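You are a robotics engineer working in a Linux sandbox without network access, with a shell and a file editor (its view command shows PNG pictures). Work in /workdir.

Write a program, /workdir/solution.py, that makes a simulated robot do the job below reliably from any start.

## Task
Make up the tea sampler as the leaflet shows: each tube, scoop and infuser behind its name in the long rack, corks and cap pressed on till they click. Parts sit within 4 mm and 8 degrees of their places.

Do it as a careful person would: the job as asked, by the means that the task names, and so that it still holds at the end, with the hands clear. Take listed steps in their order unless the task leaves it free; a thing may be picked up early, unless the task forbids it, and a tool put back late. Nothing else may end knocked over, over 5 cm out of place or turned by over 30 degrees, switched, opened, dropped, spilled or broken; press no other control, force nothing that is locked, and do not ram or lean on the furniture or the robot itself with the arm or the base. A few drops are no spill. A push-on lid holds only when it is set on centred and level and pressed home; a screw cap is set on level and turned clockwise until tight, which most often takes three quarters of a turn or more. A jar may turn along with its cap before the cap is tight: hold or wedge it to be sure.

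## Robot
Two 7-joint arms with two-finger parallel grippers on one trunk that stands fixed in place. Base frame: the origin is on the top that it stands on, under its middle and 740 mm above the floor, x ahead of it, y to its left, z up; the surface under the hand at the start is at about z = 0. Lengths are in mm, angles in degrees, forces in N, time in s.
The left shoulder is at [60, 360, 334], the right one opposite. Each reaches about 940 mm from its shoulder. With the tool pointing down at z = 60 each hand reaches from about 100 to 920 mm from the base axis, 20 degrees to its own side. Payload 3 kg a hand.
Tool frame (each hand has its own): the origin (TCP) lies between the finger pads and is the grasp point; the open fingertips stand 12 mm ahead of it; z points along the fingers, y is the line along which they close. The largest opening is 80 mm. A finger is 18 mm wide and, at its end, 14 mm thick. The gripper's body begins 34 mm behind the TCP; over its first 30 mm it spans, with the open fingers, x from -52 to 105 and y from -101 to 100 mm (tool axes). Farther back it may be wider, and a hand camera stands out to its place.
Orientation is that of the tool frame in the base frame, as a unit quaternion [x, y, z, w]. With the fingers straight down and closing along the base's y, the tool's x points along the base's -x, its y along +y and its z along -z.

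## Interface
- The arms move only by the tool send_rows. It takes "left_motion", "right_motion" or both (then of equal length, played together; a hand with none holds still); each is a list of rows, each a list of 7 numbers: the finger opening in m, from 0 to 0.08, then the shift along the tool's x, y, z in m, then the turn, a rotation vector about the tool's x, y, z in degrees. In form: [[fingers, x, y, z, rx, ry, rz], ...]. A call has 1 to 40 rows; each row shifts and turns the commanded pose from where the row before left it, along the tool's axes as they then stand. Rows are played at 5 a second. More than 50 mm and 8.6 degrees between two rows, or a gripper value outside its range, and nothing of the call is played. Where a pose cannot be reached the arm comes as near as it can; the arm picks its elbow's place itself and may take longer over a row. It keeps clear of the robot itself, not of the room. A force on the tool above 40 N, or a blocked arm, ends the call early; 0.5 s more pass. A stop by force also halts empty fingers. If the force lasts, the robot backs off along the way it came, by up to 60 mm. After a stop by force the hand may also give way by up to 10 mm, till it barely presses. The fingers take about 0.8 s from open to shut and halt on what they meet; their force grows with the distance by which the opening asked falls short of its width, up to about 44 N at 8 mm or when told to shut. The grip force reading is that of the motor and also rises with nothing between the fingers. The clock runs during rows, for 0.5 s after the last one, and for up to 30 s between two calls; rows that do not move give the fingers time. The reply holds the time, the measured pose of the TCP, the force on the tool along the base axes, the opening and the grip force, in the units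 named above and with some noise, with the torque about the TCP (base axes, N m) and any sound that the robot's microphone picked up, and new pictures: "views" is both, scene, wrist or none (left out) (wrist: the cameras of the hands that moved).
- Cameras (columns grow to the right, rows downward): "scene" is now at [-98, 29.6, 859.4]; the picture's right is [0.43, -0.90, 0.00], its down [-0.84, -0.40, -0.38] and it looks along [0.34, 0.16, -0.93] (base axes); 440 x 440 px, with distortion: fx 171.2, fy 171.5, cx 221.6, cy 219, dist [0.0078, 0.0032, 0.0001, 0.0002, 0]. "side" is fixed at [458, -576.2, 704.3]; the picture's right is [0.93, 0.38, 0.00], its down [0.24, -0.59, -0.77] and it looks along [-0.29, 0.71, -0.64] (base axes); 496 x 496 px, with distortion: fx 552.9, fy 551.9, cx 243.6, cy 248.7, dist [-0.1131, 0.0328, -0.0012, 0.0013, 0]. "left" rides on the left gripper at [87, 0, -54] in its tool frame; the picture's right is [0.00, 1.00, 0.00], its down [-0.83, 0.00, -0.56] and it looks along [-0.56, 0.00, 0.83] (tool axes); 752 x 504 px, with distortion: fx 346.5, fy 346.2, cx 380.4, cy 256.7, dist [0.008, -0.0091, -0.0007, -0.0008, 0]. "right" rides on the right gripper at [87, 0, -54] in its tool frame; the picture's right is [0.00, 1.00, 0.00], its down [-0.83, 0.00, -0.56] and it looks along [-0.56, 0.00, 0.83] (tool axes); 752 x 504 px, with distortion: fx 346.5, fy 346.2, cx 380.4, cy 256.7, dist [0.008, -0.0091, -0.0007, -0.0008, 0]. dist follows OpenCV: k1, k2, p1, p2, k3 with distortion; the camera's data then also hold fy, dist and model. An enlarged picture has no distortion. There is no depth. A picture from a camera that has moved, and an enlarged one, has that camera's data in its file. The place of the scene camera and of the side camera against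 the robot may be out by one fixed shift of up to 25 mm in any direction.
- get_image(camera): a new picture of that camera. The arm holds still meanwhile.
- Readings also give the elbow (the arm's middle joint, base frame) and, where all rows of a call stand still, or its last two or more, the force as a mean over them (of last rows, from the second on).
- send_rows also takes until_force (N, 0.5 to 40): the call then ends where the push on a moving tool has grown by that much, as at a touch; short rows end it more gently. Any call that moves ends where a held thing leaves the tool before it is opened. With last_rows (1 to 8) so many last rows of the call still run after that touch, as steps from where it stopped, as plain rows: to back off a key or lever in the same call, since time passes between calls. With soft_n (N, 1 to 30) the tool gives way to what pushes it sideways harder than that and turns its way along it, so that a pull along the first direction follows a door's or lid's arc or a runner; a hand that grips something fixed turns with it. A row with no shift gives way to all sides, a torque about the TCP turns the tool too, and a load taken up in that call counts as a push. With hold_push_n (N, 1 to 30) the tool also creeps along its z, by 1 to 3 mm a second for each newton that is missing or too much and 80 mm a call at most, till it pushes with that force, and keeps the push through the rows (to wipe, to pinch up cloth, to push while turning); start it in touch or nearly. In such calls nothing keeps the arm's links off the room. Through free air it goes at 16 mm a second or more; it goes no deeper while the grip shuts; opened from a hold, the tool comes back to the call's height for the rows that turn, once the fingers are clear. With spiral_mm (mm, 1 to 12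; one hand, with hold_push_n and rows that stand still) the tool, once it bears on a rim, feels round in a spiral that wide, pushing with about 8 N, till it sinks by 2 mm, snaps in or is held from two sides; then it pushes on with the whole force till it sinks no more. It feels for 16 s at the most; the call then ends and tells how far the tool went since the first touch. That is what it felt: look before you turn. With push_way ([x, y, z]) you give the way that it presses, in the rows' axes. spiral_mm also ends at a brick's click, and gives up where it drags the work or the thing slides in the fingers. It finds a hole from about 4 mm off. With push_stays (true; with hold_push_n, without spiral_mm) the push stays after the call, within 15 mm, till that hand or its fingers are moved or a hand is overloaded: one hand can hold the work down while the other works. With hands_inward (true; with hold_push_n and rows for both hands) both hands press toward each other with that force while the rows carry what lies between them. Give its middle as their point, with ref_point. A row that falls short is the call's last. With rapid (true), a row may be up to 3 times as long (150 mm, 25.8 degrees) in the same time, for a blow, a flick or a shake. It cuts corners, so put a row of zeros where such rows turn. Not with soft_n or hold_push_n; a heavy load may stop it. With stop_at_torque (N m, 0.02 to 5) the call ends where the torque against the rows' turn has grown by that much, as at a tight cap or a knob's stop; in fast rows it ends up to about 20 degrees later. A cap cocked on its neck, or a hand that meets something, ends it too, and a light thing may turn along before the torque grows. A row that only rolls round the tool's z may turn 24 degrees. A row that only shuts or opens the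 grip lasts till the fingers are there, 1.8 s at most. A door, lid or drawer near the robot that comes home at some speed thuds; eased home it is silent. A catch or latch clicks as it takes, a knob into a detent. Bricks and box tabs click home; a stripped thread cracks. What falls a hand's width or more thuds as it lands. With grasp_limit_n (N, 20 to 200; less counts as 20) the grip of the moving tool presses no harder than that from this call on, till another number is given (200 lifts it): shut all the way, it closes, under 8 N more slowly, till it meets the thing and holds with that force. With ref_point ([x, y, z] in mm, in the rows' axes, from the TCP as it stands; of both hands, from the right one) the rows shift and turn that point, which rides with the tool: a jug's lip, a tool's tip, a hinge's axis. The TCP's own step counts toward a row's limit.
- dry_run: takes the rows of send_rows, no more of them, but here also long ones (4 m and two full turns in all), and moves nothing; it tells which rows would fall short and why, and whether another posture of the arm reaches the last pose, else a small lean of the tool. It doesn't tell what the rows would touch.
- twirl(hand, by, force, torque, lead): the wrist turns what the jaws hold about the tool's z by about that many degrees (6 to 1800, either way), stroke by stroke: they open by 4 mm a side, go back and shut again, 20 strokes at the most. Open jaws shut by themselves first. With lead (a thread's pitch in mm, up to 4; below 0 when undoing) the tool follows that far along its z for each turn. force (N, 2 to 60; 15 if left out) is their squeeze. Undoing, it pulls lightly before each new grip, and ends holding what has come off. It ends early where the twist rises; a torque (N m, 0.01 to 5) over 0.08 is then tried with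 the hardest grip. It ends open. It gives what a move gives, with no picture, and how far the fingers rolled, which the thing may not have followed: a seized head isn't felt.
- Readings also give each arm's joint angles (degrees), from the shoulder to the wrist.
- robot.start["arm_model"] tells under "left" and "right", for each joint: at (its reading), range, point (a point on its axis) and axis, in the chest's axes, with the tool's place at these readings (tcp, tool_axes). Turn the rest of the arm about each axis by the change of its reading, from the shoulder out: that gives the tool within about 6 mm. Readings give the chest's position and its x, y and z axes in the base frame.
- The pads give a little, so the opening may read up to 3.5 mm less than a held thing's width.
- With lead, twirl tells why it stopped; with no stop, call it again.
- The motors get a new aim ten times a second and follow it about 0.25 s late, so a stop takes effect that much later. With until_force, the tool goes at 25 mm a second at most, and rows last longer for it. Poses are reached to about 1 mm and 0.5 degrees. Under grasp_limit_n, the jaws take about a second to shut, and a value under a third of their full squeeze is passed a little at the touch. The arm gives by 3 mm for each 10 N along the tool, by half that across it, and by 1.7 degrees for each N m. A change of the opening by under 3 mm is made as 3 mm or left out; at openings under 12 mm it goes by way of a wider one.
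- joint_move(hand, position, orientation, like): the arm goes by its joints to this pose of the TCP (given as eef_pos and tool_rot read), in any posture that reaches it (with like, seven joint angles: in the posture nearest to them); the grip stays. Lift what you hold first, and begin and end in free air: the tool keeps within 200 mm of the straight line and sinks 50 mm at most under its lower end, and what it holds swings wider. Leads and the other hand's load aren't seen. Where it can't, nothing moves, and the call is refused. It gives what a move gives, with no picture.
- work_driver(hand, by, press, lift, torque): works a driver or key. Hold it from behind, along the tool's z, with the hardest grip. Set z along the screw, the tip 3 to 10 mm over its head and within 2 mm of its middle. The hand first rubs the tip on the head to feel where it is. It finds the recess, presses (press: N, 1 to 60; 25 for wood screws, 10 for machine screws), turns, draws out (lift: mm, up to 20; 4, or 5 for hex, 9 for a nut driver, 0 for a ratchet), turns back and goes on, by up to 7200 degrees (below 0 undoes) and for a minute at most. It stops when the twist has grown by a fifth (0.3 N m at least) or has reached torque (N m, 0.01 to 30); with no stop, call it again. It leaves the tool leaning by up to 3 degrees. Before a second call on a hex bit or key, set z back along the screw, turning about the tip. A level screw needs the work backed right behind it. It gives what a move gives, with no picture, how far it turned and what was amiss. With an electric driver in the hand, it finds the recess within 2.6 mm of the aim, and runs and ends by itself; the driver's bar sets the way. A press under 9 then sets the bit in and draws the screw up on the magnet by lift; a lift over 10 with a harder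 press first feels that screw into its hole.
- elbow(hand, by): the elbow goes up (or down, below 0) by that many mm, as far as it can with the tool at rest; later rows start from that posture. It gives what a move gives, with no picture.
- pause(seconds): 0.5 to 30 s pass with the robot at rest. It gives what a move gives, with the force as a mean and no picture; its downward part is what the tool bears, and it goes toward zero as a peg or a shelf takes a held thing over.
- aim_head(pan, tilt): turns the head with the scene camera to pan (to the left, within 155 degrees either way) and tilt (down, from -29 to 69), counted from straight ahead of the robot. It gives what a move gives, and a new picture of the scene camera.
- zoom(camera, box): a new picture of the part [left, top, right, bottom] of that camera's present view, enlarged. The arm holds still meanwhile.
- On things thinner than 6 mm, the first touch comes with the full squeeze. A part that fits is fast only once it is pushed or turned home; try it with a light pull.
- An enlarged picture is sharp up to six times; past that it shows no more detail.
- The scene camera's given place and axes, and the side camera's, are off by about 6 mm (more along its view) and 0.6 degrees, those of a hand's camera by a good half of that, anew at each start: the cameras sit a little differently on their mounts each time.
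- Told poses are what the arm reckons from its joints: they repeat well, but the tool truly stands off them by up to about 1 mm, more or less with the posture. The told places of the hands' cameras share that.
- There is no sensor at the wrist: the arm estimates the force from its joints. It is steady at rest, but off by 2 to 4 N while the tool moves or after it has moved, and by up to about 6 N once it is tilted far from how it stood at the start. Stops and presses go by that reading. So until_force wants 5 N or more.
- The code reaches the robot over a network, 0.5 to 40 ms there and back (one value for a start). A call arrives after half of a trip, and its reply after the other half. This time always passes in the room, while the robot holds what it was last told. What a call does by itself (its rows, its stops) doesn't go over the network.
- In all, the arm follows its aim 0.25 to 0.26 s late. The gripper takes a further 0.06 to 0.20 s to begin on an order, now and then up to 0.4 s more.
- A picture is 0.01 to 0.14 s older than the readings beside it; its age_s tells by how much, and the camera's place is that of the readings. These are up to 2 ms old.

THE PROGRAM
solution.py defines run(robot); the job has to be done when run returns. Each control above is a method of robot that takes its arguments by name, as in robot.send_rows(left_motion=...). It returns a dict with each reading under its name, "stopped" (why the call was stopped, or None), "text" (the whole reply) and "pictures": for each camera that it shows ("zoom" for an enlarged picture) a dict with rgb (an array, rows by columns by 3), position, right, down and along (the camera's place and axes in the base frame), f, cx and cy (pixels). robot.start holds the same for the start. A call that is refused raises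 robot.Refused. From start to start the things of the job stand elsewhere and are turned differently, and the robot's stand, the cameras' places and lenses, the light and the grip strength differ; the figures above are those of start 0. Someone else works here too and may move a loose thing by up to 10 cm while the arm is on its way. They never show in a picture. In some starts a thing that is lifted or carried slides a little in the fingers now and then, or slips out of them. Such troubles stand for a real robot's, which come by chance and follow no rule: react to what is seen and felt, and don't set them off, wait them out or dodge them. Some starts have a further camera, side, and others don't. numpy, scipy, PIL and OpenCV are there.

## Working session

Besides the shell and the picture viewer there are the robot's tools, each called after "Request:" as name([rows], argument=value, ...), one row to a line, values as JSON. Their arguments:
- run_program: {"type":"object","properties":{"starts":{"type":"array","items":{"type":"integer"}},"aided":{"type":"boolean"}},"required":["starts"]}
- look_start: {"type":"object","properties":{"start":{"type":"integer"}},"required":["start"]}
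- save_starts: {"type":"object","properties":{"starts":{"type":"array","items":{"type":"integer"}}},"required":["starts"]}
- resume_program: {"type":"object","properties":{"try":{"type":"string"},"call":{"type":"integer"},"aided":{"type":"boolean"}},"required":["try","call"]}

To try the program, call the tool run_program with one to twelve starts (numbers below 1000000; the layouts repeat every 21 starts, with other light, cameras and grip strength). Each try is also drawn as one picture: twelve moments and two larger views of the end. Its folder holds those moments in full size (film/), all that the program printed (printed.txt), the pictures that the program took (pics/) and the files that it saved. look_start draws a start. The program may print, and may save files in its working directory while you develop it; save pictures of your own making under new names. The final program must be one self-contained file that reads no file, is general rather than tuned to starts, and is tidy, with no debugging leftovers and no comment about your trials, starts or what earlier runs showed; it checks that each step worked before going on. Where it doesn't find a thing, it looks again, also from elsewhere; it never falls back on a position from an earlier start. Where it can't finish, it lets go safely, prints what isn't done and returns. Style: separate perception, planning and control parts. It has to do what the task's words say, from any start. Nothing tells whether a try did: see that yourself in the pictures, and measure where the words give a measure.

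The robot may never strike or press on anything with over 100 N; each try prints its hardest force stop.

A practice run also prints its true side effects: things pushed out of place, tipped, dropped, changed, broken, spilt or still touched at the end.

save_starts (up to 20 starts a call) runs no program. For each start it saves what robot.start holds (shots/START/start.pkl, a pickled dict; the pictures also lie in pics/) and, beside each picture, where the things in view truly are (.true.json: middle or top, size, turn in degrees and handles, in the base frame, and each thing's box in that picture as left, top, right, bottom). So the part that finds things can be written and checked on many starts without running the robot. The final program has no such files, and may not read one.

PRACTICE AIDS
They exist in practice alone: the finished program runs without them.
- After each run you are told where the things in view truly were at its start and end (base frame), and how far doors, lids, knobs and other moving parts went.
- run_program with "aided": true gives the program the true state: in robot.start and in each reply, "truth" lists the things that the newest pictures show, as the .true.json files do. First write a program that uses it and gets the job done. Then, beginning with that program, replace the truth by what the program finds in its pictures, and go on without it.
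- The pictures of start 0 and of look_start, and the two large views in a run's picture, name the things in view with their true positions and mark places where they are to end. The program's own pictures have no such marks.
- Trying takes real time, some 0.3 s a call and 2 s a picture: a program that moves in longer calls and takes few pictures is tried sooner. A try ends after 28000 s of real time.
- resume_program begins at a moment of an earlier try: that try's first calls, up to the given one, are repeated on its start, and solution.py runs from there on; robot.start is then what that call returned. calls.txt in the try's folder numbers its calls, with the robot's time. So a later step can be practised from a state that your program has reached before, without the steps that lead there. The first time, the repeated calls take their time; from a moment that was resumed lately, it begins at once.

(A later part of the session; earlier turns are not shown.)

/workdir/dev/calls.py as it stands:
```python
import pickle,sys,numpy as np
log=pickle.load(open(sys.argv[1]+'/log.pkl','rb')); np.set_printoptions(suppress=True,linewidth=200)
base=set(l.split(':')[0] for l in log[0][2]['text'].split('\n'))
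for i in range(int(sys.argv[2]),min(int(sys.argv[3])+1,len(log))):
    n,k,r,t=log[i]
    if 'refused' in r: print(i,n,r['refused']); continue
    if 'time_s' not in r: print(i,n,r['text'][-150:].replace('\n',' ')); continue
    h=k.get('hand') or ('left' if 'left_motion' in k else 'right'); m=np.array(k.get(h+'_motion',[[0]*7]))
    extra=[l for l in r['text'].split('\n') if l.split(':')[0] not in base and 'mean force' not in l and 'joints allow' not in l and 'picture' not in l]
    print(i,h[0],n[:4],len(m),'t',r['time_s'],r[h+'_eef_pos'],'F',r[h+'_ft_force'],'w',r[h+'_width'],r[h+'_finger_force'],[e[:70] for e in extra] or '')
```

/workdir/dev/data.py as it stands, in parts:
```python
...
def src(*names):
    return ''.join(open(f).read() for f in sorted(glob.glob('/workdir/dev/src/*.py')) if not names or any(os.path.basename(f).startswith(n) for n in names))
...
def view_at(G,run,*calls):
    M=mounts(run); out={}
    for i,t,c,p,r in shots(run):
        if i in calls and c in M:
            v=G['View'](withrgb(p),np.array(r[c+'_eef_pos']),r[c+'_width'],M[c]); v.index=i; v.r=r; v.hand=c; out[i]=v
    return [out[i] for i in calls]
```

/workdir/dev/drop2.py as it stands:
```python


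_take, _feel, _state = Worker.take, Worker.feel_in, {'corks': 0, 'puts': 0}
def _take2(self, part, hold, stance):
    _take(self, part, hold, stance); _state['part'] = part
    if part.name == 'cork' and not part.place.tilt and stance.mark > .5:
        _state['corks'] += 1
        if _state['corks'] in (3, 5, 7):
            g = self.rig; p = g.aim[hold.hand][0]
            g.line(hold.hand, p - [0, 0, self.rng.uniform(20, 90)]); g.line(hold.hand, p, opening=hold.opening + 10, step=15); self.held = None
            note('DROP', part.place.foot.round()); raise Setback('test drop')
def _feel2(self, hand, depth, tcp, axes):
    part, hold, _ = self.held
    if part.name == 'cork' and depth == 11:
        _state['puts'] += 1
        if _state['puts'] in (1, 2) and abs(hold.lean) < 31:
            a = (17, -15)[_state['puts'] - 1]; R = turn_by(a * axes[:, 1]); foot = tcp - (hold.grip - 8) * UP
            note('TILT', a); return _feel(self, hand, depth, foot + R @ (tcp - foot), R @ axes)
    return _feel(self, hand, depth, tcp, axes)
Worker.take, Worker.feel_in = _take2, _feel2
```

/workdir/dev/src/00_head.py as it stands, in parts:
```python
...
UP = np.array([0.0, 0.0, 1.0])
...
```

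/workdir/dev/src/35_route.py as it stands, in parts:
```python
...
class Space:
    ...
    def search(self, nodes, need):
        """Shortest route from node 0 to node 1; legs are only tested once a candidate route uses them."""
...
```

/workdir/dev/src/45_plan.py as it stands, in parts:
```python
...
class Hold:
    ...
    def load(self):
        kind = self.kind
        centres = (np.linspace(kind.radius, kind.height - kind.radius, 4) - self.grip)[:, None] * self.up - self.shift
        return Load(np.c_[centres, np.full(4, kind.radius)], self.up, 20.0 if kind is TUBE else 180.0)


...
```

Request:
run_program(starts=[111,138,84,86,88,91,93,98,100,101], aided=true)

```text
start 111: the program ran to its end; ended at 1326 s after 866 calls; force stops 0; side effects: none; picture: runs/026_start111/film.png
truly, at the start (base frame, mm): sampler rack middle [266.0, 19.0, 21.0], turned -88.0 degrees; mint tube middle [272.0, -291.0, 56.0], turned -118.0 degrees; rose tube middle [341.0, 274.0, 56.0], turned -69.0 degrees; chamomile tube middle [337.0, -352.0, 56.0], turned -94.0 degrees; lavender tube middle [323.0, 389.0, 56.0], turned -95.0 degrees; marigold tube middle [269.0, -349.0, 56.0], turned -70.0 degrees; cornflower tube middle [390.0, 399.0, 56.0], turned -71.0 degrees; rosehip tube middle [332.0, 331.0, 56.0], turned -84.0 degrees; cinnamon tube middle [275.0, -233.0, 56.0], turned -109.0 degrees; tea scoop middle [399.0, 342.0, 60.0], turned -81.0 degrees; stick infuser middle [340.0, -294.0, 56.0], turned -93.0 degrees; cork stopper middle [357.0, 97.0, 14.0], turned 129.0 degrees; cork stopper middle [150.0, -29.0, 14.0], turned -69.0 degrees; cork stopper middle [141.0, 256.0, 14.0], turned -40.0 degrees; cork stopper middle [138.0, 92.0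, 14.0], turned -117.0 degrees; cork stopper middle [386.0, -65.0, 14.0], turned -17.0 degrees
truly, at the end (base frame, mm): sampler rack middle [266.0, 19.0, 21.0], turned -88.0 degrees; mint tube middle [262.0, 145.0, 62.0], turned 140.0 degrees; rose tube middle [263.0, 109.0, 62.0], turned -68.0 degrees; chamomile tube middle [265.0, 73.0, 62.0], turned 13.0 degrees; lavender tube middle [266.0, 37.0, 62.0], turned -63.0 degrees; marigold tube middle [267.0, 2.0, 62.0], turned -47.0 degrees; cornflower tube middle [268.0, -35.0, 62.0], turned -138.0 degrees; rosehip tube middle [269.0, -71.0, 62.0], turned -127.0 degrees; cinnamon tube middle [270.0, -106.0, 62.0], turned -97.0 degrees; tea scoop middle [261.0, 182.0, 66.0], turned -88.0 degrees; stick infuser middle [272.0, -143.0, 62.0], turned -139.0 degrees; cork stopper middle [265.0, 74.0, 114.0], turned 72.0 degrees; cork stopper middle [267.0, 1.0, 115.0], turned -91.0 degrees; cork stopper middle [269.0, -71.0, 114.0], turned 105.0 degrees; cork stopper middle [263.0, 109.0, 114.0], turned -130.0 degrees; cork stopper middle [268.0, -35.0, 114.0], turned -27.0 degrees
SETBACK cork rose 588 test drop
SETBACK cork chamomile 689 test drop
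SETBACK cork lavender 777 test drop
SETBACK cork cinnamon 1158 the cork lies otherwise
Not done: the cork at the lavender hole has not been heard to click

start 138: the program ran to its end; ended at 1233 s after 781 calls; force stops 0; side effects: none; picture: runs/026_start138/film.png
truly, at the start (base frame, mm): sampler rack middle [267.0, 103.0, 21.0], turned -89.0 degrees; mint tube middle [287.0, -219.0, 56.0], turned -102.0 degrees; rose tube middle [300.0, 423.0, 56.0], turned -105.0 degrees; chamomile tube middle [366.0, -260.0, 56.0], turned -78.0 degrees; lavender tube middle [352.0, 526.0, 56.0], turned -131.0 degrees; marigold tube middle [300.0, -276.0, 56.0], turned -54.0 degrees; cornflower tube middle [413.0, 496.0, 56.0], turned -107.0 degrees; rosehip tube middle [326.0, 475.0, 56.0], turned -120.0 degrees; cinnamon tube middle [274.0, -163.0, 56.0], turned -93.0 degrees; tea scoop middle [387.0, 444.0, 60.0], turned -117.0 degrees; stick infuser middle [353.0, -204.0, 56.0], turned -77.0 degrees; cork stopper middle [168.0, 398.0, 14.0], turned -70.0 degrees; cork stopper middle [358.0, 141.0, 14.0], turned -2.0 degrees; cork stopper middle [114.0, 23.0, 14.0], turned -39.0 degrees; cork stopper middle [88.0, 84.0, 14.0], turned 109.0 degrees; cork stopper middle [402.0, -46.0, 14.0], turned -100.0 degrees
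truly, at the end (base frame, mm): sampler rack middle [267.0, 103.0, 21.0], turned -89.0 degrees; mint tube middle [264.0, 229.0, 62.0], turned -157.0 degrees; rose tube middle [265.0, 194.0, 62.0], turned -73.0 degrees; chamomile tube middle [266.0, 157.0, 62.0], turned 13.0 degrees; lavender tube middle [267.0, 121.0, 62.0], turned 140.0 degrees; marigold tube middle [268.0, 86.0, 62.0], turned 16.0 degrees; cornflower tube middle [268.0, 50.0, 62.0], turned -171.0 degrees; rosehip tube middle [269.0, 14.0, 62.0], turned 167.0 degrees; cinnamon tube middle [270.0, -23.0, 62.0], turned -77.0 degrees; tea scoop middle [264.0, 266.0, 66.0], turned -87.0 degrees; stick infuser middle [270.0, -59.0, 62.0], turned -45.0 degrees; cork stopper middle [270.0, -23.0, 114.0], turned -110.0 degrees; cork stopper middle [266.0, 157.0, 114.0], turned -37.0 degrees; cork stopper middle [268.0, 86.0, 114.0], turned -158.0 degrees; cork stopper middle [267.0, 121.0, 114.0], turned 149.0 degrees; cork stopper middle [268.0, 50.0, 114.0], turned -84.0 degrees
SETBACK cork rose 511 test drop
SETBACK cork chamomile 616 test drop
SETBACK cork lavender 708 test drop
SETBACK cork lavender 801 the cork lies otherwise
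The tea sampler is made up.

start 84: the program ran to its end; ended at 1953 s after 1347 calls; force stops 0; side effects: none; picture: runs/026_start84/film.png
truly, at the start (base frame, mm): sampler rack middle [203.0, 181.0, 21.0], turned -93.0 degrees; mint tube middle [233.0, -157.0, 56.0], turned -113.0 degrees; rose tube middle [176.0, 466.0, 56.0], turned -82.0 degrees; chamomile tube middle [302.0, -213.0, 56.0], turned -89.0 degrees; lavender tube middle [184.0, 581.0, 56.0], turned -108.0 degrees; marigold tube middle [234.0, -215.0, 56.0], turned -65.0 degrees; cornflower tube middle [252.0, 577.0, 56.0], turned -84.0 degrees; rosehip tube middle [180.0, 524.0, 56.0], turned -97.0 degrees; cinnamon tube middle [231.0, -99.0, 56.0], turned -104.0 degrees; tea scoop middle [248.0, 519.0, 60.0], turned -94.0 degrees; stick infuser middle [301.0, -156.0, 56.0], turned -88.0 degrees; cork stopper middle [16.0, 224.0, 14.0], turned 165.0 degrees; cork stopper middle [389.0, 484.0, 14.0], turned -12.0 degrees; cork stopper middle [356.0, 62.0, 14.0], turned 12.0 degrees; cork stopper middle [96.0, 231.0, 14.0], turned 128.0 degrees; cork stopper middle [75.0, 62.0, 14.0], turned -3.0 degrees
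truly, at the end (base frame, mm): sampler rack middle [203.0, 181.0, 21.0], turned -93.0 degrees; mint tube middle [209.0, 307.0, 62.0], turned -159.0 degrees; rose tube middle [208.0, 271.0, 62.0], turned -151.0 degrees; chamomile tube middle [205.0, 235.0, 62.0], turned -152.0 degrees; lavender tube middle [204.0, 199.0, 62.0], turned 138.0 degrees; marigold tube middle [201.0, 162.0, 62.0], turned 160.0 degrees; cornflower tube middle [199.0, 127.0, 62.0], turned 168.0 degrees; rosehip tube middle [199.0, 91.0, 62.0], turned 110.0 degrees; cinnamon tube middle [196.0, 56.0, 62.0], turned -32.0 degrees; tea scoop middle [369.0, 593.0, 10.0], turned 35.0 degrees; stick infuser middle [301.0, -156.0, 56.0], turned -88.0 degrees; cork stopper middle [208.0, 271.0, 114.0], turned 171.0 degrees; cork stopper middle [196.0, 56.0, 114.0], turned -59.0 degrees; cork stopper middle [204.0, 199.0, 114.0], turned 115.0 degrees; cork stopper middle [199.0, 127.0, 114.0], turned 161.0 degrees; cork stopper middle [201.0, 162.0, 114.0], turned -78.0 degrees
SETBACK cork mint 543 no way there
SETBACK cork mint 624 test drop
SETBACK cork mint 797 test drop
SETBACK cork chamomile 988 test drop
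SETBACK cork rosehip 1228 the cork is not where it was
SETBACK scoop scoop 1514 the part doesn't go in
SETBACK scoop scoop 1619 the part doesn't go in
SETBACK scoop scoop 1722 the part doesn't go in
SETBACK scoop scoop 1824 the part doesn't go in
SETBACK scoop scoop 1925 the scoop is not where it was put
SETBACK scoop scoop 1947 no scoop found that can be brought to its place
Stopped: no scoop found that can be brought to its place
Not done: scoop to the scoop hole; infuser to the infuser hole; cap to the infuser hole

start 86: the program ran to its end; ended at 1303 s after 794 calls; force stops 0; side effects: none; picture: runs/026_start86/film.png
truly, at the start (base frame, mm): sampler rack middle [308.0, 224.0, 21.0], turned -87.0 degrees; mint tube middle [273.0, -127.0, 56.0], turned -123.0 degrees; rose tube middle [334.0, 486.0, 56.0], turned -82.0 degrees; chamomile tube middle [333.0, -193.0, 56.0], turned -99.0 degrees; lavender tube middle [343.0, 602.0, 56.0], turned -108.0 degrees; marigold tube middle [265.0, -184.0, 56.0], turned -75.0 degrees; cornflower tube middle [410.0, 597.0, 56.0], turned -84.0 degrees; rosehip tube middle [338.0, 544.0, 56.0], turned -97.0 degrees; cinnamon tube middle [281.0, -69.0, 56.0], turned -114.0 degrees; tea scoop middle [406.0, 539.0, 60.0], turned -94.0 degrees; stick infuser middle [340.0, -136.0, 56.0], turned -98.0 degrees; cork stopper middle [173.0, 193.0, 14.0], turned 37.0 degrees; cork stopper middle [399.0, 270.0, 14.0], turned 31.0 degrees; cork stopper middle [418.0, 187.0, 14.0], turned 15.0 degrees; cork stopper middle [177.0, 88.0, 14.0], turned -143.0 degrees; cork stopper middle [464.0, -29.0, 14.0], turned -84.0 degrees
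truly, at the end (base frame, mm): sampler rack middle [308.0, 224.0, 21.0], turned -87.0 degrees; mint tube middle [303.0, 349.0, 62.0], turned -15.0 degrees; rose tube middle [305.0, 314.0, 62.0], turned -136.0 degrees; chamomile tube middle [307.0, 278.0, 62.0], turned -7.0 degrees; lavender tube middle [307.0, 242.0, 62.0], turned -165.0 degrees; marigold tube middle [310.0, 206.0, 62.0], turned 63.0 degrees; cornflower tube middle [311.0, 170.0, 62.0], turned -151.0 degrees; rosehip tube middle [312.0, 133.0, 62.0], turned 154.0 degrees; cinnamon tube middle [314.0, 99.0, 62.0], turned -81.0 degrees; tea scoop middle [302.0, 386.0, 66.0], turned -87.0 degrees; stick infuser middle [316.0, 61.0, 62.0], turned -72.0 degrees; cork stopper middle [303.0, 349.0, 114.0], turned -89.0 degrees; cork stopper middle [307.0, 242.0, 114.0], turned 29.0 degrees; cork stopper middle [307.0, 278.0, 114.0], turned -12.0 degrees; cork stopper middle [310.0, 206.0, 114.0], turned 17.0 degrees; cork stopper middle [314.0, 99.0, 114.0], turned 55.0 degrees
SETBACK cork mint 431 out of reach
SETBACK cork mint 471 out of reach
SETBACK cork mint 509 out of reach
SETBACK cork rose 581 the cork is not where it was
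SETBACK cork lavender 755 test drop
SETBACK cork marigold 842 test drop
SETBACK cork cornflower 945 test drop
SETBACK cork cinnamon 1116 the cork lies otherwise
The tea sampler is made up.

start 88: the program ran to its end; ended at 1368 s after 830 calls; force stops 0; side effects: none; picture: runs/026_start88/film.png
truly, at the start (base frame, mm): sampler rack middle [277.0, 242.0, 21.0], turned -86.0 degrees; mint tube middle [267.0, -60.0, 56.0], turned -112.0 degrees; rose tube middle [294.0, 512.0, 56.0], turned -55.0 degrees; chamomile tube middle [338.0, -114.0, 56.0], turned -88.0 degrees; lavender tube middle [248.0, 618.0, 56.0], turned -81.0 degrees; marigold tube middle [270.0, -118.0, 56.0], turned -64.0 degrees; cornflower tube middle [311.0, 645.0, 56.0], turned -57.0 degrees; rosehip tube middle [271.0, 565.0, 56.0], turned -70.0 degrees; cinnamon tube middle [264.0, -2.0, 56.0], turned -103.0 degrees; tea scoop middle [334.0, 592.0, 60.0], turned -67.0 degrees; stick infuser middle [335.0, -56.0, 56.0], turned -87.0 degrees; cork stopper middle [169.0, 93.0, 14.0], turned 120.0 degrees; cork stopper middle [404.0, 278.0, 14.0], turned -22.0 degrees; cork stopper middle [88.0, 223.0, 14.0], turned 176.0 degrees; cork stopper middle [402.0, 17.0, 14.0], turned -39.0 degrees; cork stopper middle [374.0, 159.0, 14.0], turned 149.0 degrees
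truly, at the end (base frame, mm): sampler rack middle [277.0, 242.0, 21.0], turned -86.0 degrees; mint tube middle [267.0, 368.0, 62.0], turned -168.0 degrees; rose tube middle [270.0, 332.0, 62.0], turned -96.0 degrees; chamomile tube middle [272.0, 295.0, 62.0], turned -24.0 degrees; lavender tube middle [275.0, 260.0, 62.0], turned -154.0 degrees; marigold tube middle [278.0, 224.0, 62.0], turned 16.0 degrees; cornflower tube middle [281.0, 189.0, 62.0], turned -142.0 degrees; rosehip tube middle [284.0, 153.0, 62.0], turned -170.0 degrees; cinnamon tube middle [287.0, 117.0, 62.0], turned -97.0 degrees; tea scoop middle [265.0, 404.0, 66.0], turned -85.0 degrees; stick infuser middle [290.0, 79.0, 62.0], turned -55.0 degrees; cork stopper middle [272.0, 295.0, 114.0], turned 124.0 degrees; cork stopper middle [267.0, 368.0, 114.0], turned -13.0 degrees; cork stopper middle [270.0, 332.0, 114.0], turned 147.0 degrees; cork stopper middle [275.0, 260.0, 114.0], turned 13.0 degrees; cork stopper middle [278.0, 224.0, 114.0], turned -23.0 degrees
SETBACK cork rose 560 test drop
SETBACK cork rose 661 no way there
SETBACK cork rose 661 no way there
SETBACK cork chamomile 747 test drop
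SETBACK cork lavender 912 test drop
The tea sampler is made up.

start 91: the program ran to its end; ended at 1293 s after 799 calls; force stops 0; side effects: none; picture: runs/026_start91/film.png
truly, at the start (base frame, mm): sampler rack middle [228.0, -20.0, 21.0], turned -83.0 degrees; mint tube middle [263.0, -346.0, 56.0], turned -124.0 degrees; rose tube middle [246.0, 235.0, 56.0], turned -90.0 degrees; chamomile tube middle [322.0, -413.0, 56.0], turned -100.0 degrees; lavender tube middle [271.0, 349.0, 56.0], turned -116.0 degrees; marigold tube middle [254.0, -403.0, 56.0], turned -76.0 degrees; cornflower tube middle [337.0, 334.0, 56.0], turned -92.0 degrees; rosehip tube middle [258.0, 292.0, 56.0], turned -105.0 degrees; cinnamon tube middle [272.0, -288.0, 56.0], turned -115.0 degrees; tea scoop middle [325.0, 278.0, 60.0], turned -102.0 degrees; stick infuser middle [330.0, -356.0, 56.0], turned -99.0 degrees; cork stopper middle [331.0, -35.0, 14.0], turned 81.0 degrees; cork stopper middle [455.0, -86.0, 14.0], turned 157.0 degrees; cork stopper middle [352.0, 147.0, 14.0], turned 90.0 degrees; cork stopper middle [419.0, -261.0, 14.0], turned 91.0 degrees; cork stopper middle [85.0, -125.0, 14.0], turned -17.0 degrees
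truly, at the end (base frame, mm): sampler rack middle [228.0, -20.0, 21.0], turned -83.0 degrees; mint tube middle [213.0, 105.0, 62.0], turned 126.0 degrees; rose tube middle [216.0, 70.0, 62.0], turned -113.0 degrees; chamomile tube middle [222.0, 34.0, 62.0], turned 118.0 degrees; lavender tube middle [227.0, -3.0, 62.0], turned -49.0 degrees; marigold tube middle [230.0, -38.0, 62.0], turned -173.0 degrees; cornflower tube middle [235.0, -74.0, 62.0], turned -124.0 degrees; rosehip tube middle [239.0, -110.0, 62.0], turned 112.0 degrees; cinnamon tube middle [244.0, -145.0, 62.0], turned -152.0 degrees; tea scoop middle [207.0, 141.0, 66.0], turned -82.0 degrees; stick infuser middle [249.0, -182.0, 62.0], turned -157.0 degrees; cork stopper middle [227.0, -3.0, 114.0], turned 58.0 degrees; cork stopper middle [235.0, -74.0, 114.0], turned 128.0 degrees; cork stopper middle [213.0, 105.0, 114.0], turned 102.0 degrees; cork stopper middle [244.0, -145.0, 114.0], turned 33.0 degrees; cork stopper middle [230.0, -38.0, 114.0], turned -141.0 degrees
SETBACK cork chamomile 618 test drop
SETBACK cork lavender 718 test drop
SETBACK cork marigold 814 the cork is not where it was
SETBACK cork marigold 884 test drop
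The tea sampler is made up.

start 93: the program ran to its end; ended at 1159 s after 737 calls; force stops 0; side effects: none; picture: runs/026_start93/film.png
truly, at the start (base frame, mm): sampler rack middle [269.0, 232.0, 21.0], turned -88.0 degrees; mint tube middle [264.0, -98.0, 56.0], turned -111.0 degrees; rose tube middle [153.0, 516.0, 56.0], turned -77.0 degrees; chamomile tube middle [336.0, -150.0, 56.0], turned -87.0 degrees; lavender tube middle [150.0, 632.0, 56.0], turned -103.0 degrees; marigold tube middle [268.0, -155.0, 56.0], turned -63.0 degrees; cornflower tube middle [218.0, 634.0, 56.0], turned -79.0 degrees; rosehip tube middle [152.0, 574.0, 56.0], turned -92.0 degrees; cinnamon tube middle [260.0, -40.0, 56.0], turned -102.0 degrees; tea scoop middle [220.0, 576.0, 60.0], turned -89.0 degrees; stick infuser middle [332.0, -93.0, 56.0], turned -86.0 degrees; cork stopper middle [422.0, 240.0, 14.0], turned 86.0 degrees; cork stopper middle [416.0, 436.0, 14.0], turned -143.0 degrees; cork stopper middle [149.0, 228.0, 14.0], turned -90.0 degrees; cork stopper middle [147.0, 164.0, 14.0], turned -31.0 degrees; cork stopper middle [45.0, 78.0, 14.0], turned 134.0 degrees
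truly, at the end (base frame, mm): sampler rack middle [270.0, 232.0, 21.0], turned -88.0 degrees; mint tube middle [264.0, 358.0, 62.0], turned -168.0 degrees; rose tube middle [266.0, 322.0, 62.0], turned -154.0 degrees; chamomile tube middle [268.0, 286.0, 62.0], turned -19.0 degrees; lavender tube middle [269.0, 249.0, 62.0], turned 148.0 degrees; marigold tube middle [270.0, 214.0, 62.0], turned -135.0 degrees; cornflower tube middle [272.0, 178.0, 62.0], turned 179.0 degrees; rosehip tube middle [274.0, 141.0, 62.0], turned 117.0 degrees; cinnamon tube middle [275.0, 106.0, 62.0], turned -85.0 degrees; tea scoop middle [261.0, 396.0, 66.0], turned -86.0 degrees; stick infuser middle [276.0, 68.0, 62.0], turned -43.0 degrees; cork stopper middle [268.0, 286.0, 114.0], turned 109.0 degrees; cork stopper middle [264.0, 358.0, 114.0], turned -42.0 degrees; cork stopper middle [269.0, 250.0, 115.0], turned -46.0 degrees; cork stopper middle [270.0, 214.0, 114.0], turned -45.0 degrees; cork stopper middle [272.0, 178.0, 114.0], turned 38.0 degrees
SETBACK cork chamomile 591 test drop
SETBACK cork lavender 700 test drop
SETBACK cork marigold 794 test drop
The tea sampler is made up.

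start 98: the program ran to its end; ended at 1208 s after 798 calls; force stops 1, the hardest at 40 N; side effects: none; picture: runs/026_start98/film.png
truly, at the start (base frame, mm): sampler rack middle [298.0, 27.0, 21.0], turned -100.0 degrees; mint tube middle [235.0, -337.0, 56.0], turned -115.0 degrees; rose tube middle [233.0, 297.0, 56.0], turned -88.0 degrees; chamomile tube middle [303.0, -395.0, 56.0], turned -91.0 degrees; lavender tube middle [254.0, 411.0, 56.0], turned -114.0 degrees; marigold tube middle [235.0, -395.0, 56.0], turned -67.0 degrees; cornflower tube middle [321.0, 399.0, 56.0], turned -90.0 degrees; rosehip tube middle [244.0, 354.0, 56.0], turned -103.0 degrees; cinnamon tube middle [235.0, -279.0, 56.0], turned -106.0 degrees; tea scoop middle [311.0, 342.0, 60.0], turned -100.0 degrees; stick infuser middle [303.0, -337.0, 56.0], turned -90.0 degrees; cork stopper middle [395.0, 462.0, 14.0], turned 45.0 degrees; cork stopper middle [147.0, 30.0, 14.0], turned -14.0 degrees; cork stopper middle [421.0, 99.0, 14.0], turned 131.0 degrees; cork stopper middle [455.0, 341.0, 14.0], turned 60.0 degrees; cork stopper middle [398.0, -222.0, 14.0], turned 119.0 degrees
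truly, at the end (base frame, mm): sampler rack middle [298.0, 27.0, 21.0], turned -100.0 degrees; mint tube middle [321.0, 150.0, 62.0], turned -159.0 degrees; rose tube middle [314.0, 115.0, 62.0], turned -121.0 degrees; chamomile tube middle [307.0, 80.0, 62.0], turned 124.0 degrees; lavender tube middle [301.0, 44.0, 62.0], turned -41.0 degrees; marigold tube middle [295.0, 10.0, 62.0], turned -153.0 degrees; cornflower tube middle [288.0, -27.0, 62.0], turned 34.0 degrees; rosehip tube middle [282.0, -62.0, 62.0], turned -9.0 degrees; cinnamon tube middle [275.0, -97.0, 62.0], turned -149.0 degrees; tea scoop middle [327.0, 187.0, 66.0], turned -101.0 degrees; stick infuser middle [268.0, -133.0, 62.0], turned -62.0 degrees; cork stopper middle [321.0, 150.0, 114.0], turned 27.0 degrees; cork stopper middle [295.0, 10.0, 114.0], turned 14.0 degrees; cork stopper middle [307.0, 80.0, 114.0], turned 148.0 degrees; cork stopper middle [314.0, 115.0, 114.0], turned -14.0 degrees; cork stopper middle [282.0, -62.0, 114.0], turned 152.0 degrees
SETBACK cork chamomile 580 test drop
SETBACK cork lavender 674 test drop
SETBACK cork cornflower 916 test drop
The tea sampler is made up.

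start 100: the program ran to its end; ended at 1467 s after 827 calls; force stops 0; side effects: none; picture: runs/026_start100/film.png
truly, at the start (base frame, mm): sampler rack middle [260.0, 220.0, 21.0], turned -90.0 degrees; mint tube middle [275.0, -94.0, 56.0], turned -116.0 degrees; rose tube middle [178.0, 481.0, 56.0], turned -92.0 degrees; chamomile tube middle [342.0, -153.0, 56.0], turned -92.0 degrees; lavender tube middle [206.0, 594.0, 56.0], turned -118.0 degrees; marigold tube middle [274.0, -152.0, 56.0], turned -68.0 degrees; cornflower tube middle [272.0, 577.0, 56.0], turned -94.0 degrees; rosehip tube middle [192.0, 537.0, 56.0], turned -107.0 degrees; cinnamon tube middle [276.0, -36.0, 56.0], turned -107.0 degrees; tea scoop middle [258.0, 521.0, 60.0], turned -104.0 degrees; stick infuser middle [343.0, -96.0, 56.0], turned -91.0 degrees; cork stopper middle [453.0, 381.0, 14.0], turned -91.0 degrees; cork stopper middle [396.0, 114.0, 14.0], turned 134.0 degrees; cork stopper middle [391.0, 313.0, 14.0], turned 83.0 degrees; cork stopper middle [358.0, 567.0, 14.0], turned 11.0 degrees; cork stopper middle [123.0, 168.0, 14.0], turned -176.0 degrees
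truly, at the end (base frame, mm): sampler rack middle [260.0, 220.0, 21.0], turned -90.0 degrees; mint tube middle [259.0, 347.0, 62.0], turned 153.0 degrees; rose tube middle [260.0, 310.0, 62.0], turned -155.0 degrees; chamomile tube middle [260.0, 274.0, 62.0], turned -26.0 degrees; lavender tube middle [261.0, 238.0, 62.0], turned 146.0 degrees; marigold tube middle [260.0, 203.0, 62.0], turned -143.0 degrees; cornflower tube middle [260.0, 166.0, 62.0], turned 171.0 degrees; rosehip tube middle [261.0, 130.0, 62.0], turned 124.0 degrees; cinnamon tube middle [260.0, 95.0, 62.0], turned -92.0 degrees; tea scoop middle [260.0, 383.0, 66.0], turned -88.0 degrees; stick infuser middle [343.0, -96.0, 56.0], turned -91.0 degrees; cork stopper middle [260.0, 95.0, 114.0], turned -103.0 degrees; cork stopper middle [260.0, 203.0, 114.0], turned 134.0 degrees; cork stopper middle [260.0, 310.0, 114.0], turned 119.0 degrees; cork stopper middle [259.0, 347.0, 114.0], turned -10.0 degrees; cork stopper middle [261.0, 238.0, 114.0], turned 91.0 degrees
SETBACK cork rose 556 the cork is not where it was
SETBACK cork rose 640 test drop
SETBACK cork rose 764 test drop
SETBACK cork chamomile 900 test drop
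SETBACK scoop scoop 1305 the scoop is not where it was put
SETBACK scoop scoop 1331 no scoop found that can be brought to its place
SETBACK scoop scoop 1362 no scoop found that can be brought to its place
SETBACK scoop scoop 1394 no scoop found that can be brought to its place
SETBACK scoop scoop 1426 no scoop found that can be brought to its place
SETBACK scoop scoop 1458 no scoop found that can be brought to its place
Stopped: no scoop found that can be brought to its place
Not done: scoop to the scoop hole; infuser to the infuser hole; cap to the infuser hole

start 101: the program ran to its end; ended at 1198 s after 781 calls; force stops 0; side effects: none; picture: runs/026_start101/film.png
truly, at the start (base frame, mm): sampler rack middle [253.0, 34.0, 21.0], turned -91.0 degrees; mint tube middle [269.0, -296.0, 56.0], turned -119.0 degrees; rose tube middle [338.0, 304.0, 56.0], turned -83.0 degrees; chamomile tube middle [333.0, -358.0, 56.0], turned -95.0 degrees; lavender tube middle [349.0, 419.0, 56.0], turned -109.0 degrees; marigold tube middle [265.0, -354.0, 56.0], turned -71.0 degrees; cornflower tube middle [417.0, 413.0, 56.0], turned -85.0 degrees; rosehip tube middle [344.0, 362.0, 56.0], turned -98.0 degrees; cinnamon tube middle [273.0, -238.0, 56.0], turned -110.0 degrees; tea scoop middle [411.0, 355.0, 60.0], turned -95.0 degrees; stick infuser middle [337.0, -300.0, 56.0], turned -94.0 degrees; cork stopper middle [163.0, 65.0, 14.0], turned 104.0 degrees; cork stopper middle [141.0, 212.0, 14.0], turned 169.0 degrees; cork stopper middle [451.0, -143.0, 14.0], turned -36.0 degrees; cork stopper middle [394.0, -5.0, 14.0], turned -165.0 degrees; cork stopper middle [351.0, 190.0, 14.0], turned 104.0 degrees
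truly, at the end (base frame, mm): sampler rack middle [253.0, 34.0, 21.0], turned -91.0 degrees; mint tube middle [255.0, 160.0, 62.0], turned 168.0 degrees; rose tube middle [254.0, 123.0, 62.0], turned -80.0 degrees; chamomile tube middle [255.0, 88.0, 62.0], turned -57.0 degrees; lavender tube middle [253.0, 52.0, 62.0], turned 176.0 degrees; marigold tube middle [253.0, 16.0, 62.0], turned -89.0 degrees; cornflower tube middle [252.0, -19.0, 62.0], turned -167.0 degrees; rosehip tube middle [251.0, -55.0, 62.0], turned -153.0 degrees; cinnamon tube middle [250.0, -92.0, 62.0], turned -101.0 degrees; tea scoop middle [256.0, 196.0, 66.0], turned -90.0 degrees; stick infuser middle [249.0, -129.0, 62.0], turned -96.0 degrees; cork stopper middle [253.0, 52.0, 114.0], turned 132.0 degrees; cork stopper middle [255.0, 160.0, 114.0], turned 157.0 degrees; cork stopper middle [251.0, -55.0, 114.0], turned -31.0 degrees; cork stopper middle [255.0, 88.0, 114.0], turned -151.0 degrees; cork stopper middle [254.0, 123.0, 114.0], turned 115.0 degrees
SETBACK cork chamomile 545 test drop
SETBACK cork lavender 647 test drop
SETBACK cork cornflower 841 test drop
SETBACK cork cornflower 888 the cork is not where it was
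The tea sampler is made up.
```

```bash
cd /workdir; grep -A22 "CARRY scoop" runs/026_start84/notes.txt | cut -c1-150 | head -44; echo ....; grep -A20 "CARRY scoop" runs/026_start100/notes.txt | cut -c1-150 | head -44
```

```text
774 CARRY scoop [247. 518.   6.] to scoop ('left', -55, False, (0, 0)) -120.0 -120.0 0.2 1.0 0.0
774 route right 2
776 route left 2
779 see scoop [ 0.1  0.1 -0.2] 1.0
782 see scoop [-0.1  0.1 -0.2] 0.79
786 grip 24.8 [-0.5 -0.4  0.7] [ 0.36 -1.09  0.61] 31.3
788 route left 1
790 rack [ 0.6 -0.1  0. ] 1.0
794 rack [0. 0. 0.] 0.0
796 feel (0.0, 0.0) [-0.3 -0.1 38.4] [ 0.  -0.6  1.2]
799 feel (-1.7, 0.0) [-0.7 -1.5 38.2] [ 1.  -0.2 -0.4]
802 feel (1.7, 0.0) [ 1.1  1.5 38.6] [ 0.9 -1.9  1.6]
805 feel (-0.8, -1.6) [ 1.4 -1.5 38.4] [ 0.3 -1.7  1.6]
808 feel (-0.8, 1.6) [-1.7  0.4 38.2] [ 0.7 -2.5  2.1]
811 feel (0.8, -1.6) [ 1.7 -0.5 38.5] [ 0.1 -2.1  0.5]
814 feel (0.8, 1.6) [-0.5  1.7 38.5] [ 1.5 -0.8  1.8]
817 feel (-2.6, -1.6) [ 0.5 -3.  38.4] [ 0.4 -1.6  0.8]
820 feel (-2.6, 1.6) [-2.5 -1.4 38.1] [ 1.7 -1.7  2. ]
823 feel (2.6, -1.6) [ 2.7  0.8 38.5] [ 1.4 -0.5  2. ]
826 feel (2.6, 1.6) [-0.1  2.6 38.6] [ 1.1 -0.8  1.5]
829 feel (-3.4, 0.0) [-1.7 -2.9 38. ] [ 0.5 -1.2  2.1]
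832 feel (3.4, 0.0) [ 1.4  2.4 38.6] [ 1.1 -1.3  0.2]
835 feel (0.0, -3.2) [ 2.2 -2.2 38.5] [ 0.2 -1.7  1. ]
....
711 CARRY scoop [257. 521.   6.] to scoop ('left', -30, False, (0, 0)) -120.0 -120.0 0.2 1.0 0.0
711 route right 2
713 route left 2
716 see scoop [ 0.6 -0.4 -0.1] 0.94
719 see scoop [-0.3 -0.1  0. ] 0.9
723 grip 24.7 [-0.4  0.1 -0.3] [-0.37  0.88 -1.35] 41.5
725 route left 4
730 rack [0.2 0.  0. ] 1.0
734 rack [0. 0. 0.] 0.0
736 feel (0.0, 0.0) [-0.6 -0.2  0.5] [-1.2 -0.9 -4. ]
739 see scoop [ 2.7 -0.3  0.2] 0.35
740 SETBACK ('scoop', 'scoop') the scoop is not where it was put
740 route left 1
742 route left 4
747 route left 2
750 route left 1
751 route right 1
753 route right 1
755 route right 1
757 stopper cap [163.  -5.] 90 0.6 0.97
757 again 18 [([160.0, -4.0, 10.0], 90)]
```

```bash
cd /workdir && python - <<'EOF'
import pickle
log=pickle.load(open('runs/026_start84/log.pkl','rb'))
for c in (794,795,796): r=log[c][2]; print(c,r.get('stopped'),r['left_eef_pos'],r['left_ft_force'],r['left_moment'],r['left_joint angles'],r['left_width'])
print([(e['name'],e['centre'],e['yaw'],e.get('tilt')) for e in log[794][2]['truth'] if 'scoop' in e['name'] or 'rack' in e['name']])
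EOF
cat > /tmp/a.py <<'EOF'
import sys; sys.path.insert(0,'dev')
from data import *
exec(src())
V=view_at(globals(),'runs/026_start84',790,794)
cv2.imwrite('/tmp/g.png',np.hstack([cv2.resize(np.clip(v.rgb*1.2,0,255).astype(np.uint8)[:,:,::-1],None,fx=.7,fy=.7) for v in V]))
EOF
python /tmp/a.py; ls runs/026_start84/film; grep "CARRY scoop" runs/026_start84/notes.txt runs/02[0-5]*start{21,42,63,0}/notes.txt 2>/dev/null | cut -c1-150
```

```text
794 None [211.0, 343.6, 143.4] [1.2, -1.8, -0.4] [0.29, 0.25, 0.11] [-79.5, -23.9, 61.1, 170.4, 41.7, 84.6, -2.6] 23.8
795 None [208.4, 345.3, 143.0] [0.4, -0.9, 0.1] [0.34, 0.07, 0.23] [-79.6, -24.1, 60.8, 170.6, 41.3, 84.6, -2.9] 23.8
796 stopped in row 3 (left hand): the force on the tool changed by as much as was asked; the commanded pose now lies on the row's line, as far along as the tool got [208.2, 345.1, 141.7] [0.0, -0.6, 1.2] [0.35, 0.13, 0.16] [-79.7, -23.6, 60.9, 170.7, 41.3, 84.1, -2.8] 23.8
[('sampler rack', [203.0, 181.0, 21.0], -93.0, 0), ('tea scoop', [214.0, 343.0, 97.0], -88.0, 4)]
00_0s.png
01_38s.png
02_103s.png
03_189s.png
04_293s.png
05_416s.png
06_678s.png
07_973s.png
08_1213s.png
09_1417s.png
10_1742s.png
11_1953s.png
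runs/026_start84/notes.txt:774 CARRY scoop [247. 518.   6.] to scoop ('left', -55, False, (0, 0)) -120.0 -120.0 0.2 1.0 0.0
```

View /tmp/g.png

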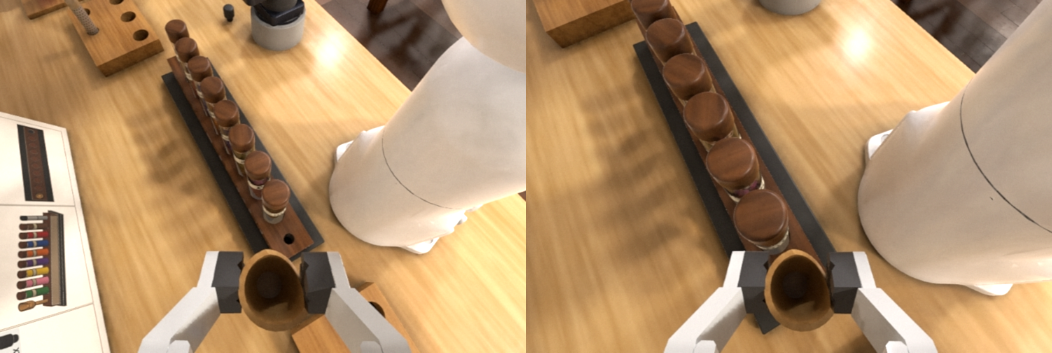

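```bash
cd /workdir && cat > dev/an60.py <<'EOF'
import sys,re; sys.path.insert(0,'dev')
from data import *
exec(src()); np.set_printoptions(precision=1,suppress=True,linewidth=200)
for run in sorted(glob.glob('runs/02[256]_start*'))+sorted(glob.glob('runs/020_start*')):
    L=open(run+'/notes.txt').read().split('\n'); log=pickle.load(open(run+'/log.pkl','rb'))
    for j,l in enumerate(L):
        if 'CARRY scoop' in l:
            h='left' if "'left'" in l else 'right'; g=[x for x in L[j:j+14] if ' grip ' in x]
            if not g: continue
            g0=int(g[0].split()[0]); f=[int(x.split()[0]) for x in L[j:j+60] if ' feel ' in x]
            if not f: continue
            n=1
            while n<len(f) and f[n]-f[n-1]==3: n+=1
            out=[]
            for i in range(g0-4,f[0]):
                r=log[i][2]; T=[e for e in r.get('truth') or [] if 'scoop' in e['name']]
                if T and i>g0 and r.get('pics'):
                    A=Rotation.from_quat(r[h+'_tool_rot']).as_matrix(); d=np.array(T[0]['centre'])-r[h+'_eef_pos']; y=A[:,1]; x=np.cross(y,UP)
                    out=[np.array([d@x,d@y,d[2]]),T[0].get('tilt'),r[h+'_width']]
            m=re.search(r"\('\w+', (-?\d+).*\)\) (\S+) (\S+) (\S+)",l)
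            print(run[5:8],run[14:],h[0],*m.groups(),'w',log[g0][2][h+'_width'],log[g0][2][h+'_finger_force'],*out,'feels',n)
EOF
python dev/an60.py; python dev/calls.py runs/026_start84 786 790 | cut -c1-150
```

```text
022 103 l 0 -120.0 -120.0 0.59 w 24.8 40.1 [ -0.   -0.7 -34.9] 1 24.5 feels 1
022 104 r 5 -120.0 -120.0 0.47 w 24.8 35.1 [  0.5  -1.4 -34.6] 2 24.6 feels 1
022 96 l 0 -120.0 -120.0 0.83 w 25.0 34.5 feels 1
022 96 r 25 60.0 60.0 0.75 w 24.6 34.4 [  1.5   1.9 -38.1] 3 24.6 feels 1
022 97 l -55 -120.0 -120.0 0.2 w 24.6 43.0 [ -0.2  -1.5 -36.4] 3 24.4 feels 5
022 99 l 25 60.0 60.0 0.58 w 24.6 41.2 [  0.1   1.3 -38.5] 3 24.4 feels 1
022 99 r 0 -120.0 -120.0 0.51 w 25.1 40.5 [ -0.1  -1.3 -35. ] 1 24.9 feels 1
025 108 l 25 60.0 60.0 0.52 w 24.9 33.5 [  1.4   2.5 -37.9] 3 24.7 feels 1
025 115 r 0 -120.0 -120.0 1.0 w 24.6 42.6 [  0.5  -2.5 -34.1] 2 24.4 feels 1
025 116 l -20 -127.5 -127.5 0.52 w 24.4 30.8 [  0.   -2.6 -37.4] 3 24.1 feels 5
025 120 l 25 60.0 60.0 0.59 w 24.6 38.9 [  0.1   1.6 -38.2] 3 24.6 feels 1
025 124 l 0 -127.5 -127.5 0.6 w 24.5 34.9 [  0.4  -1.1 -34.9] 1 24.2 feels 1
025 125 r 5 -120.0 -120.0 0.44 w 24.8 35.6 [  0.7  -1.4 -35.1] 2 24.6 feels 1
025 64 r 0 -120.0 -120.0 1.0 w 24.5 42.9 [  0.6  -1.  -34.9] 2 24.5 feels 1
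025 68 r 15 -142.5 -142.5 0.74 w 24.9 27.4 feels 1
025 68 r -15 -60.0 -60.0 0.51 w 25.5 26.9 [  0.4   0.2 -37.6] 1 25.3 feels 1
025 71 l 15 60.0 60.0 0.53 w 24.9 33.5 [  2.    2.1 -38.1] 3 24.6 feels 1
025 96 l 0 142.5 142.5 1.0 w 24.4 33.8 feels 2
025 96 r 25 60.0 60.0 0.74 w 24.8 34.2 [  0.7   1.  -38.4] 3 24.6 feels 1
026 100 l -30 -120.0 -120.0 0.2 w 24.7 41.5 [  1.   -1.4 -37.6] 3 24.6 feels 1
026 101 r 5 -120.0 -120.0 0.71 w 24.8 34.4 [ -0.6  -1.5 -34.8] 2 24.5 feels 1
026 111 r 0 60.0 60.0 0.78 w 25.1 27.1 [ -0.2   0.7 -35. ] 1 25.1 feels 1
026 138 l 0 -127.5 -127.5 0.85 w 24.3 29.9 feels 1
026 138 r 25 60.0 60.0 0.71 w 24.8 29.8 [  0.4   1.3 -38.7] 3 24.7 feels 1
026 84 l -55 -120.0 -120.0 0.2 w 24.8 31.3 [  1.1  -2.8 -46.4] 4 23.8 feels 35
026 86 l 25 60.0 60.0 0.52 w 25.0 26.6 [  1.3   1.8 -37.7] 2 24.8 feels 1
026 88 l -25 -127.5 -127.5 0.26 w 24.3 30.0 [ -0.1  -2.3 -39. ] 3 24.3 feels 1
026 91 r 0 -120.0 -120.0 0.84 w 24.8 33.9 [ -0.3  -0.8 -34.9] 1 24.7 feels 1
026 93 l -25 -127.5 -127.5 0.23 w 24.4 31.4 [  0.9  -2.  -38.2] 3 24.4 feels 5
026 98 r 0 -60.0 -60.0 0.96 w 25.5 31.0 [  0.5   0.2 -35.1] 0 25.5 feels 1
020 65 l 25 60.0 60.0 0.55 w 24.6 40.9 [ -0.1   2.1 -38.8] 3 24.6 feels 1
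020 66 l 25 75.0 75.0 0.57 w 25.3 39.0 [  0.4  -0.3 -38.3] 0 25.3 feels 5
020 67 l -45 -105.0 -105.0 0.2 w 25.1 43.2 [  0.6  -0.7 -38.2] 2 25.1 feels 1
020 70 r 0 -120.0 -120.0 1.0 w 24.7 42.8 [  0.7  -1.2 -34. ] 2 24.7 feels 1
020 76 l -60 -120.0 -117.0 0.2 w 24.4 38.9 feels 1
020 76 l -60 -120.0 -117.0 0.2 w 24.4 38.8 feels 1
020 76 l -60 -120.0 -117.0 0.2 w 24.4 38.7 feels 1
020 76 l -60 -120.0 -117.0 0.2 w 24.4 39.1 feels 1
020 76 l -60 -120.0 -117.0 0.2 w 24.1 38.7 feels 1
020 78 l 25 60.0 63.0 0.51 w 24.8 31.7 [ -0.2   2.  -38.1] 2 24.7 feels 1
020 82 l 0 90.0 90.0 0.63 w 25.8 29.9 [  1.8  -1.1 -35.3] 1 25.7 feels 35
786 l send 2 t 1409.8 [247.0, 518.2, 98.0] F [0.1, -0.8, 0.5] w 24.8 31.3 
787 l send 4 t 1411.8 [247.5, 519.5, 147.2] F [1.0, -1.6, -0.4] w 23.8 31.2 
788 l send 4 t 1413.2 [247.3, 518.6, 241.4] F [0.9, -2.1, -0.3] w 23.8 31.0 
789 l join 1 t 1414.7 [255.3, 366.9, 241.3] F [1.1, -1.9, 0.3] w 23.8 30.9 
790 l send 2 t 1415.6 [255.3, 367.1, 241.5] F [1.0, -1.9, 0.3] w 23.8 31.0 
```

```bash
cd /workdir && grep -B4 "SETBACK.*out of reach" runs/026_start86/notes.txt | grep -v "route\|see" | cut -c1-210; echo; grep -B8 "SETBACK.*no way" runs/026_start88/notes.txt runs/026_start84/notes.txt -h | cut -c1-170 | head -30; echo; grep -B9 -A6 "STOPPED.*40\|STOPPED.*force" runs/026_start98/notes.txt | cut -c1-170 | head -30; echo; grep -h "proud\|RESEAT\|TILT\|regrip" runs/026_start*/notes.txt | grep -v "proud 0.0 True" | cut -d' ' -f2- | cut -c1-60 | tr '\n' ';'
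```

```text
260 lie 1.0 0 0
262 SHORT ["left hand would fall short: row 2, 3, 4 (row 2: the arm would meet the robot's body; short by 8.0 mm and 0.0 degrees; no clear posture reaches the last pose from here; it does with the tool turned b
262 SETBACK ('cork', 'mint') out of reach
--
270 lie 1.0 0 0
272 SHORT ["left hand would fall short: row 2, 3, 4 (row 2: the arm would meet the robot's body; short by 8.0 mm and 0.0 degrees; no clear posture reaches the last pose from here; it does with the tool turned b
272 SETBACK ('cork', 'mint') out of reach
--
279 lie 0.99 0 0
281 SHORT ["left hand would fall short: row 2, 3, 4 (row 2: the arm would meet the robot's body; short by 8.0 mm and 0.0 degrees; no clear posture reaches the last pose from here; it does with the tool turned b
281 SETBACK ('cork', 'mint') out of reach

394 proud 5.9 False
396 RESEAT ('right', 0, False, (0, 0)) -51.0 0.85
396 route right None
396 route right None
396 route right None
396 route right None
396 route right None
396 route right None
396 SETBACK ('cork', 'rose') no way there
396 RESEAT ('right', 0, False, (0, 0)) 105.0 0.85
396 route right None
396 route right None
396 route right None
396 route right None
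396 route right None
396 route right None
396 SETBACK ('cork', 'rose') no way there
--
300 lie 0.93 0 0
304 grip 25.7 [-0.   0.1 -0.7] [ 0.65 -0.79  1.42] 30.9
306 route left None
306 route left None
306 route left None
306 route left None
306 route left None
306 route left None
306 SETBACK ('cork', 'mint') no way there

310 press 4 [ 1.4 -1.4  2.9] [-1.4  0.1 21.1] None
311 press 6 [ 0.9 -1.   2.4] [-2.2 -0.6 25. ] None
312 press 8 [-0.2 -0.5  2.2] [-0.2 -0.7 29.1] None
318 press 4 [ 0.4 -0.6 -0.2] [ 0.4  0.7 12. ] None
319 press 6 [ 0.5 -0.6 -0.3] [-0.1  1.  18. ] None
320 press 8 [ 0.8 -0.9 -0.5] [-0.5  0.7 20.4] None
321 press 9 [ 0.4 -0.1 -0.4] [-1.2 -0.4 22.4] None
322 press 10 [ 0.1  0.2 -0.5] [-1.4 -0.9 29.2] None
323 press 12 [ 0.  -0.6 -0.5] [-1.   0.9 33.5] None
324 STOPPED send_rows stopped in row 2 (left hand): the force on the tool passed its limit at 40 N (the readings are from after the stop); the
324 press 14 [ 0.4 -0.7 -0.1] [0.1 1.6 3.6] None
325 proud 6.1 False
327 RESEAT ('left', 0, False, (0, 0)) -45.0 0.61
327 route left 2
334 regrip 0.0 [ 0.5  0.4 15.8] [-0.8  -0.03  1.01]
335 press 4 [ 1.7 -1.2  1.7] [-2.1  2.9 18.3] None

TILT -15;proud -0.0 True;proud -0.3 True;proud -0.6 True;proud -0.5 True;TILT 17;proud 1.2 False;RESEAT ('right', 0, False, (0, 0)) -51.0 1.0;regrip 25.7 [-0.1 -0.6  4. ] [0.81 0.96 1.31];TILT -15;proud 0.8 True;proud -0.8 True;proud -0.6 True;proud -0.5 True;proud -0.2 True;TILT 17;proud 5.5 False;RESEAT ('right', 0, False, (0, 0)) -51.0 0.98;regrip 28.1 [0.3 0.1 3.6] [-0.36  1.34  1.26];proud -0.3 True;TILT -15;proud -0.1 True;proud 6.7 False;RESEAT ('left', 0, False, (0, 0)) -60.0 1.0;regrip 25.9 [-0.1  0.2  3.7] [-1.    1.19 -0.16];proud 0.5 False;TILT 17;proud -0.3 True;TILT -15;proud -0.1 True;proud -0.5 True;TILT 17;proud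 1.0 False;RESEAT ('right', 15, False, (0, 0)) -45.0 0.87;regrip 25.7 [-0.1  0.1  2.6] [-0.88 -0.72  0.59];TILT -15;proud 0.1 True;proud -0.5 True;proud -0.3 True;TILT -15;proud -0.7 True;proud -0.5 True;proud -0.6 True;TILT 17;proud -0.1 True;TILT -15;proud 5.9 False;RESEAT ('right', 0, False, (0, 0)) -51.0 0.85;RESEAT ('right', 0, False, (0, 0)) 105.0 0.85;RESEAT ('right', -30, False, (0, 0)) 120.0 0.78;regrip 26.2 [ 0.4 -0.8  2.6] [-1.56 -3.62  0.29];proud -0.2 True;proud -0.3 True;proud -0.4 True;proud -0.5 True;proud -0.4 True;TILT 17;proud 5.6 False;RESEAT ('right', 0, False, (0, 0)) -51.0 0.94;regrip 27.2 [-0.  -0.1  3.4] [-0.72  0.99  0.61];proud -0.5 True;TILT -15;proud 0.9 False;RESEAT ('left', 0, False, (0, 0)) -51.0 0.57;regrip 25.7 [-0.3 -0.2  3.2] [-0.46  1.94  1.63];proud -0.2 True;proud -0.6 True;TILT -15;proud 0.2 True;proud -0.2 True;proud -0.2 True;proud -0.4 True;TILT 17;proud 6.1 False;RESEAT ('left', 0, False, (0, 0)) -45.0 0.61;regrip 0.0 [ 0.5  0.4 15.8] [-0.8  -0.03  1.01];TILT -15;proud -0.3 True;proud -0.9 True;proud -0.8 True;
```

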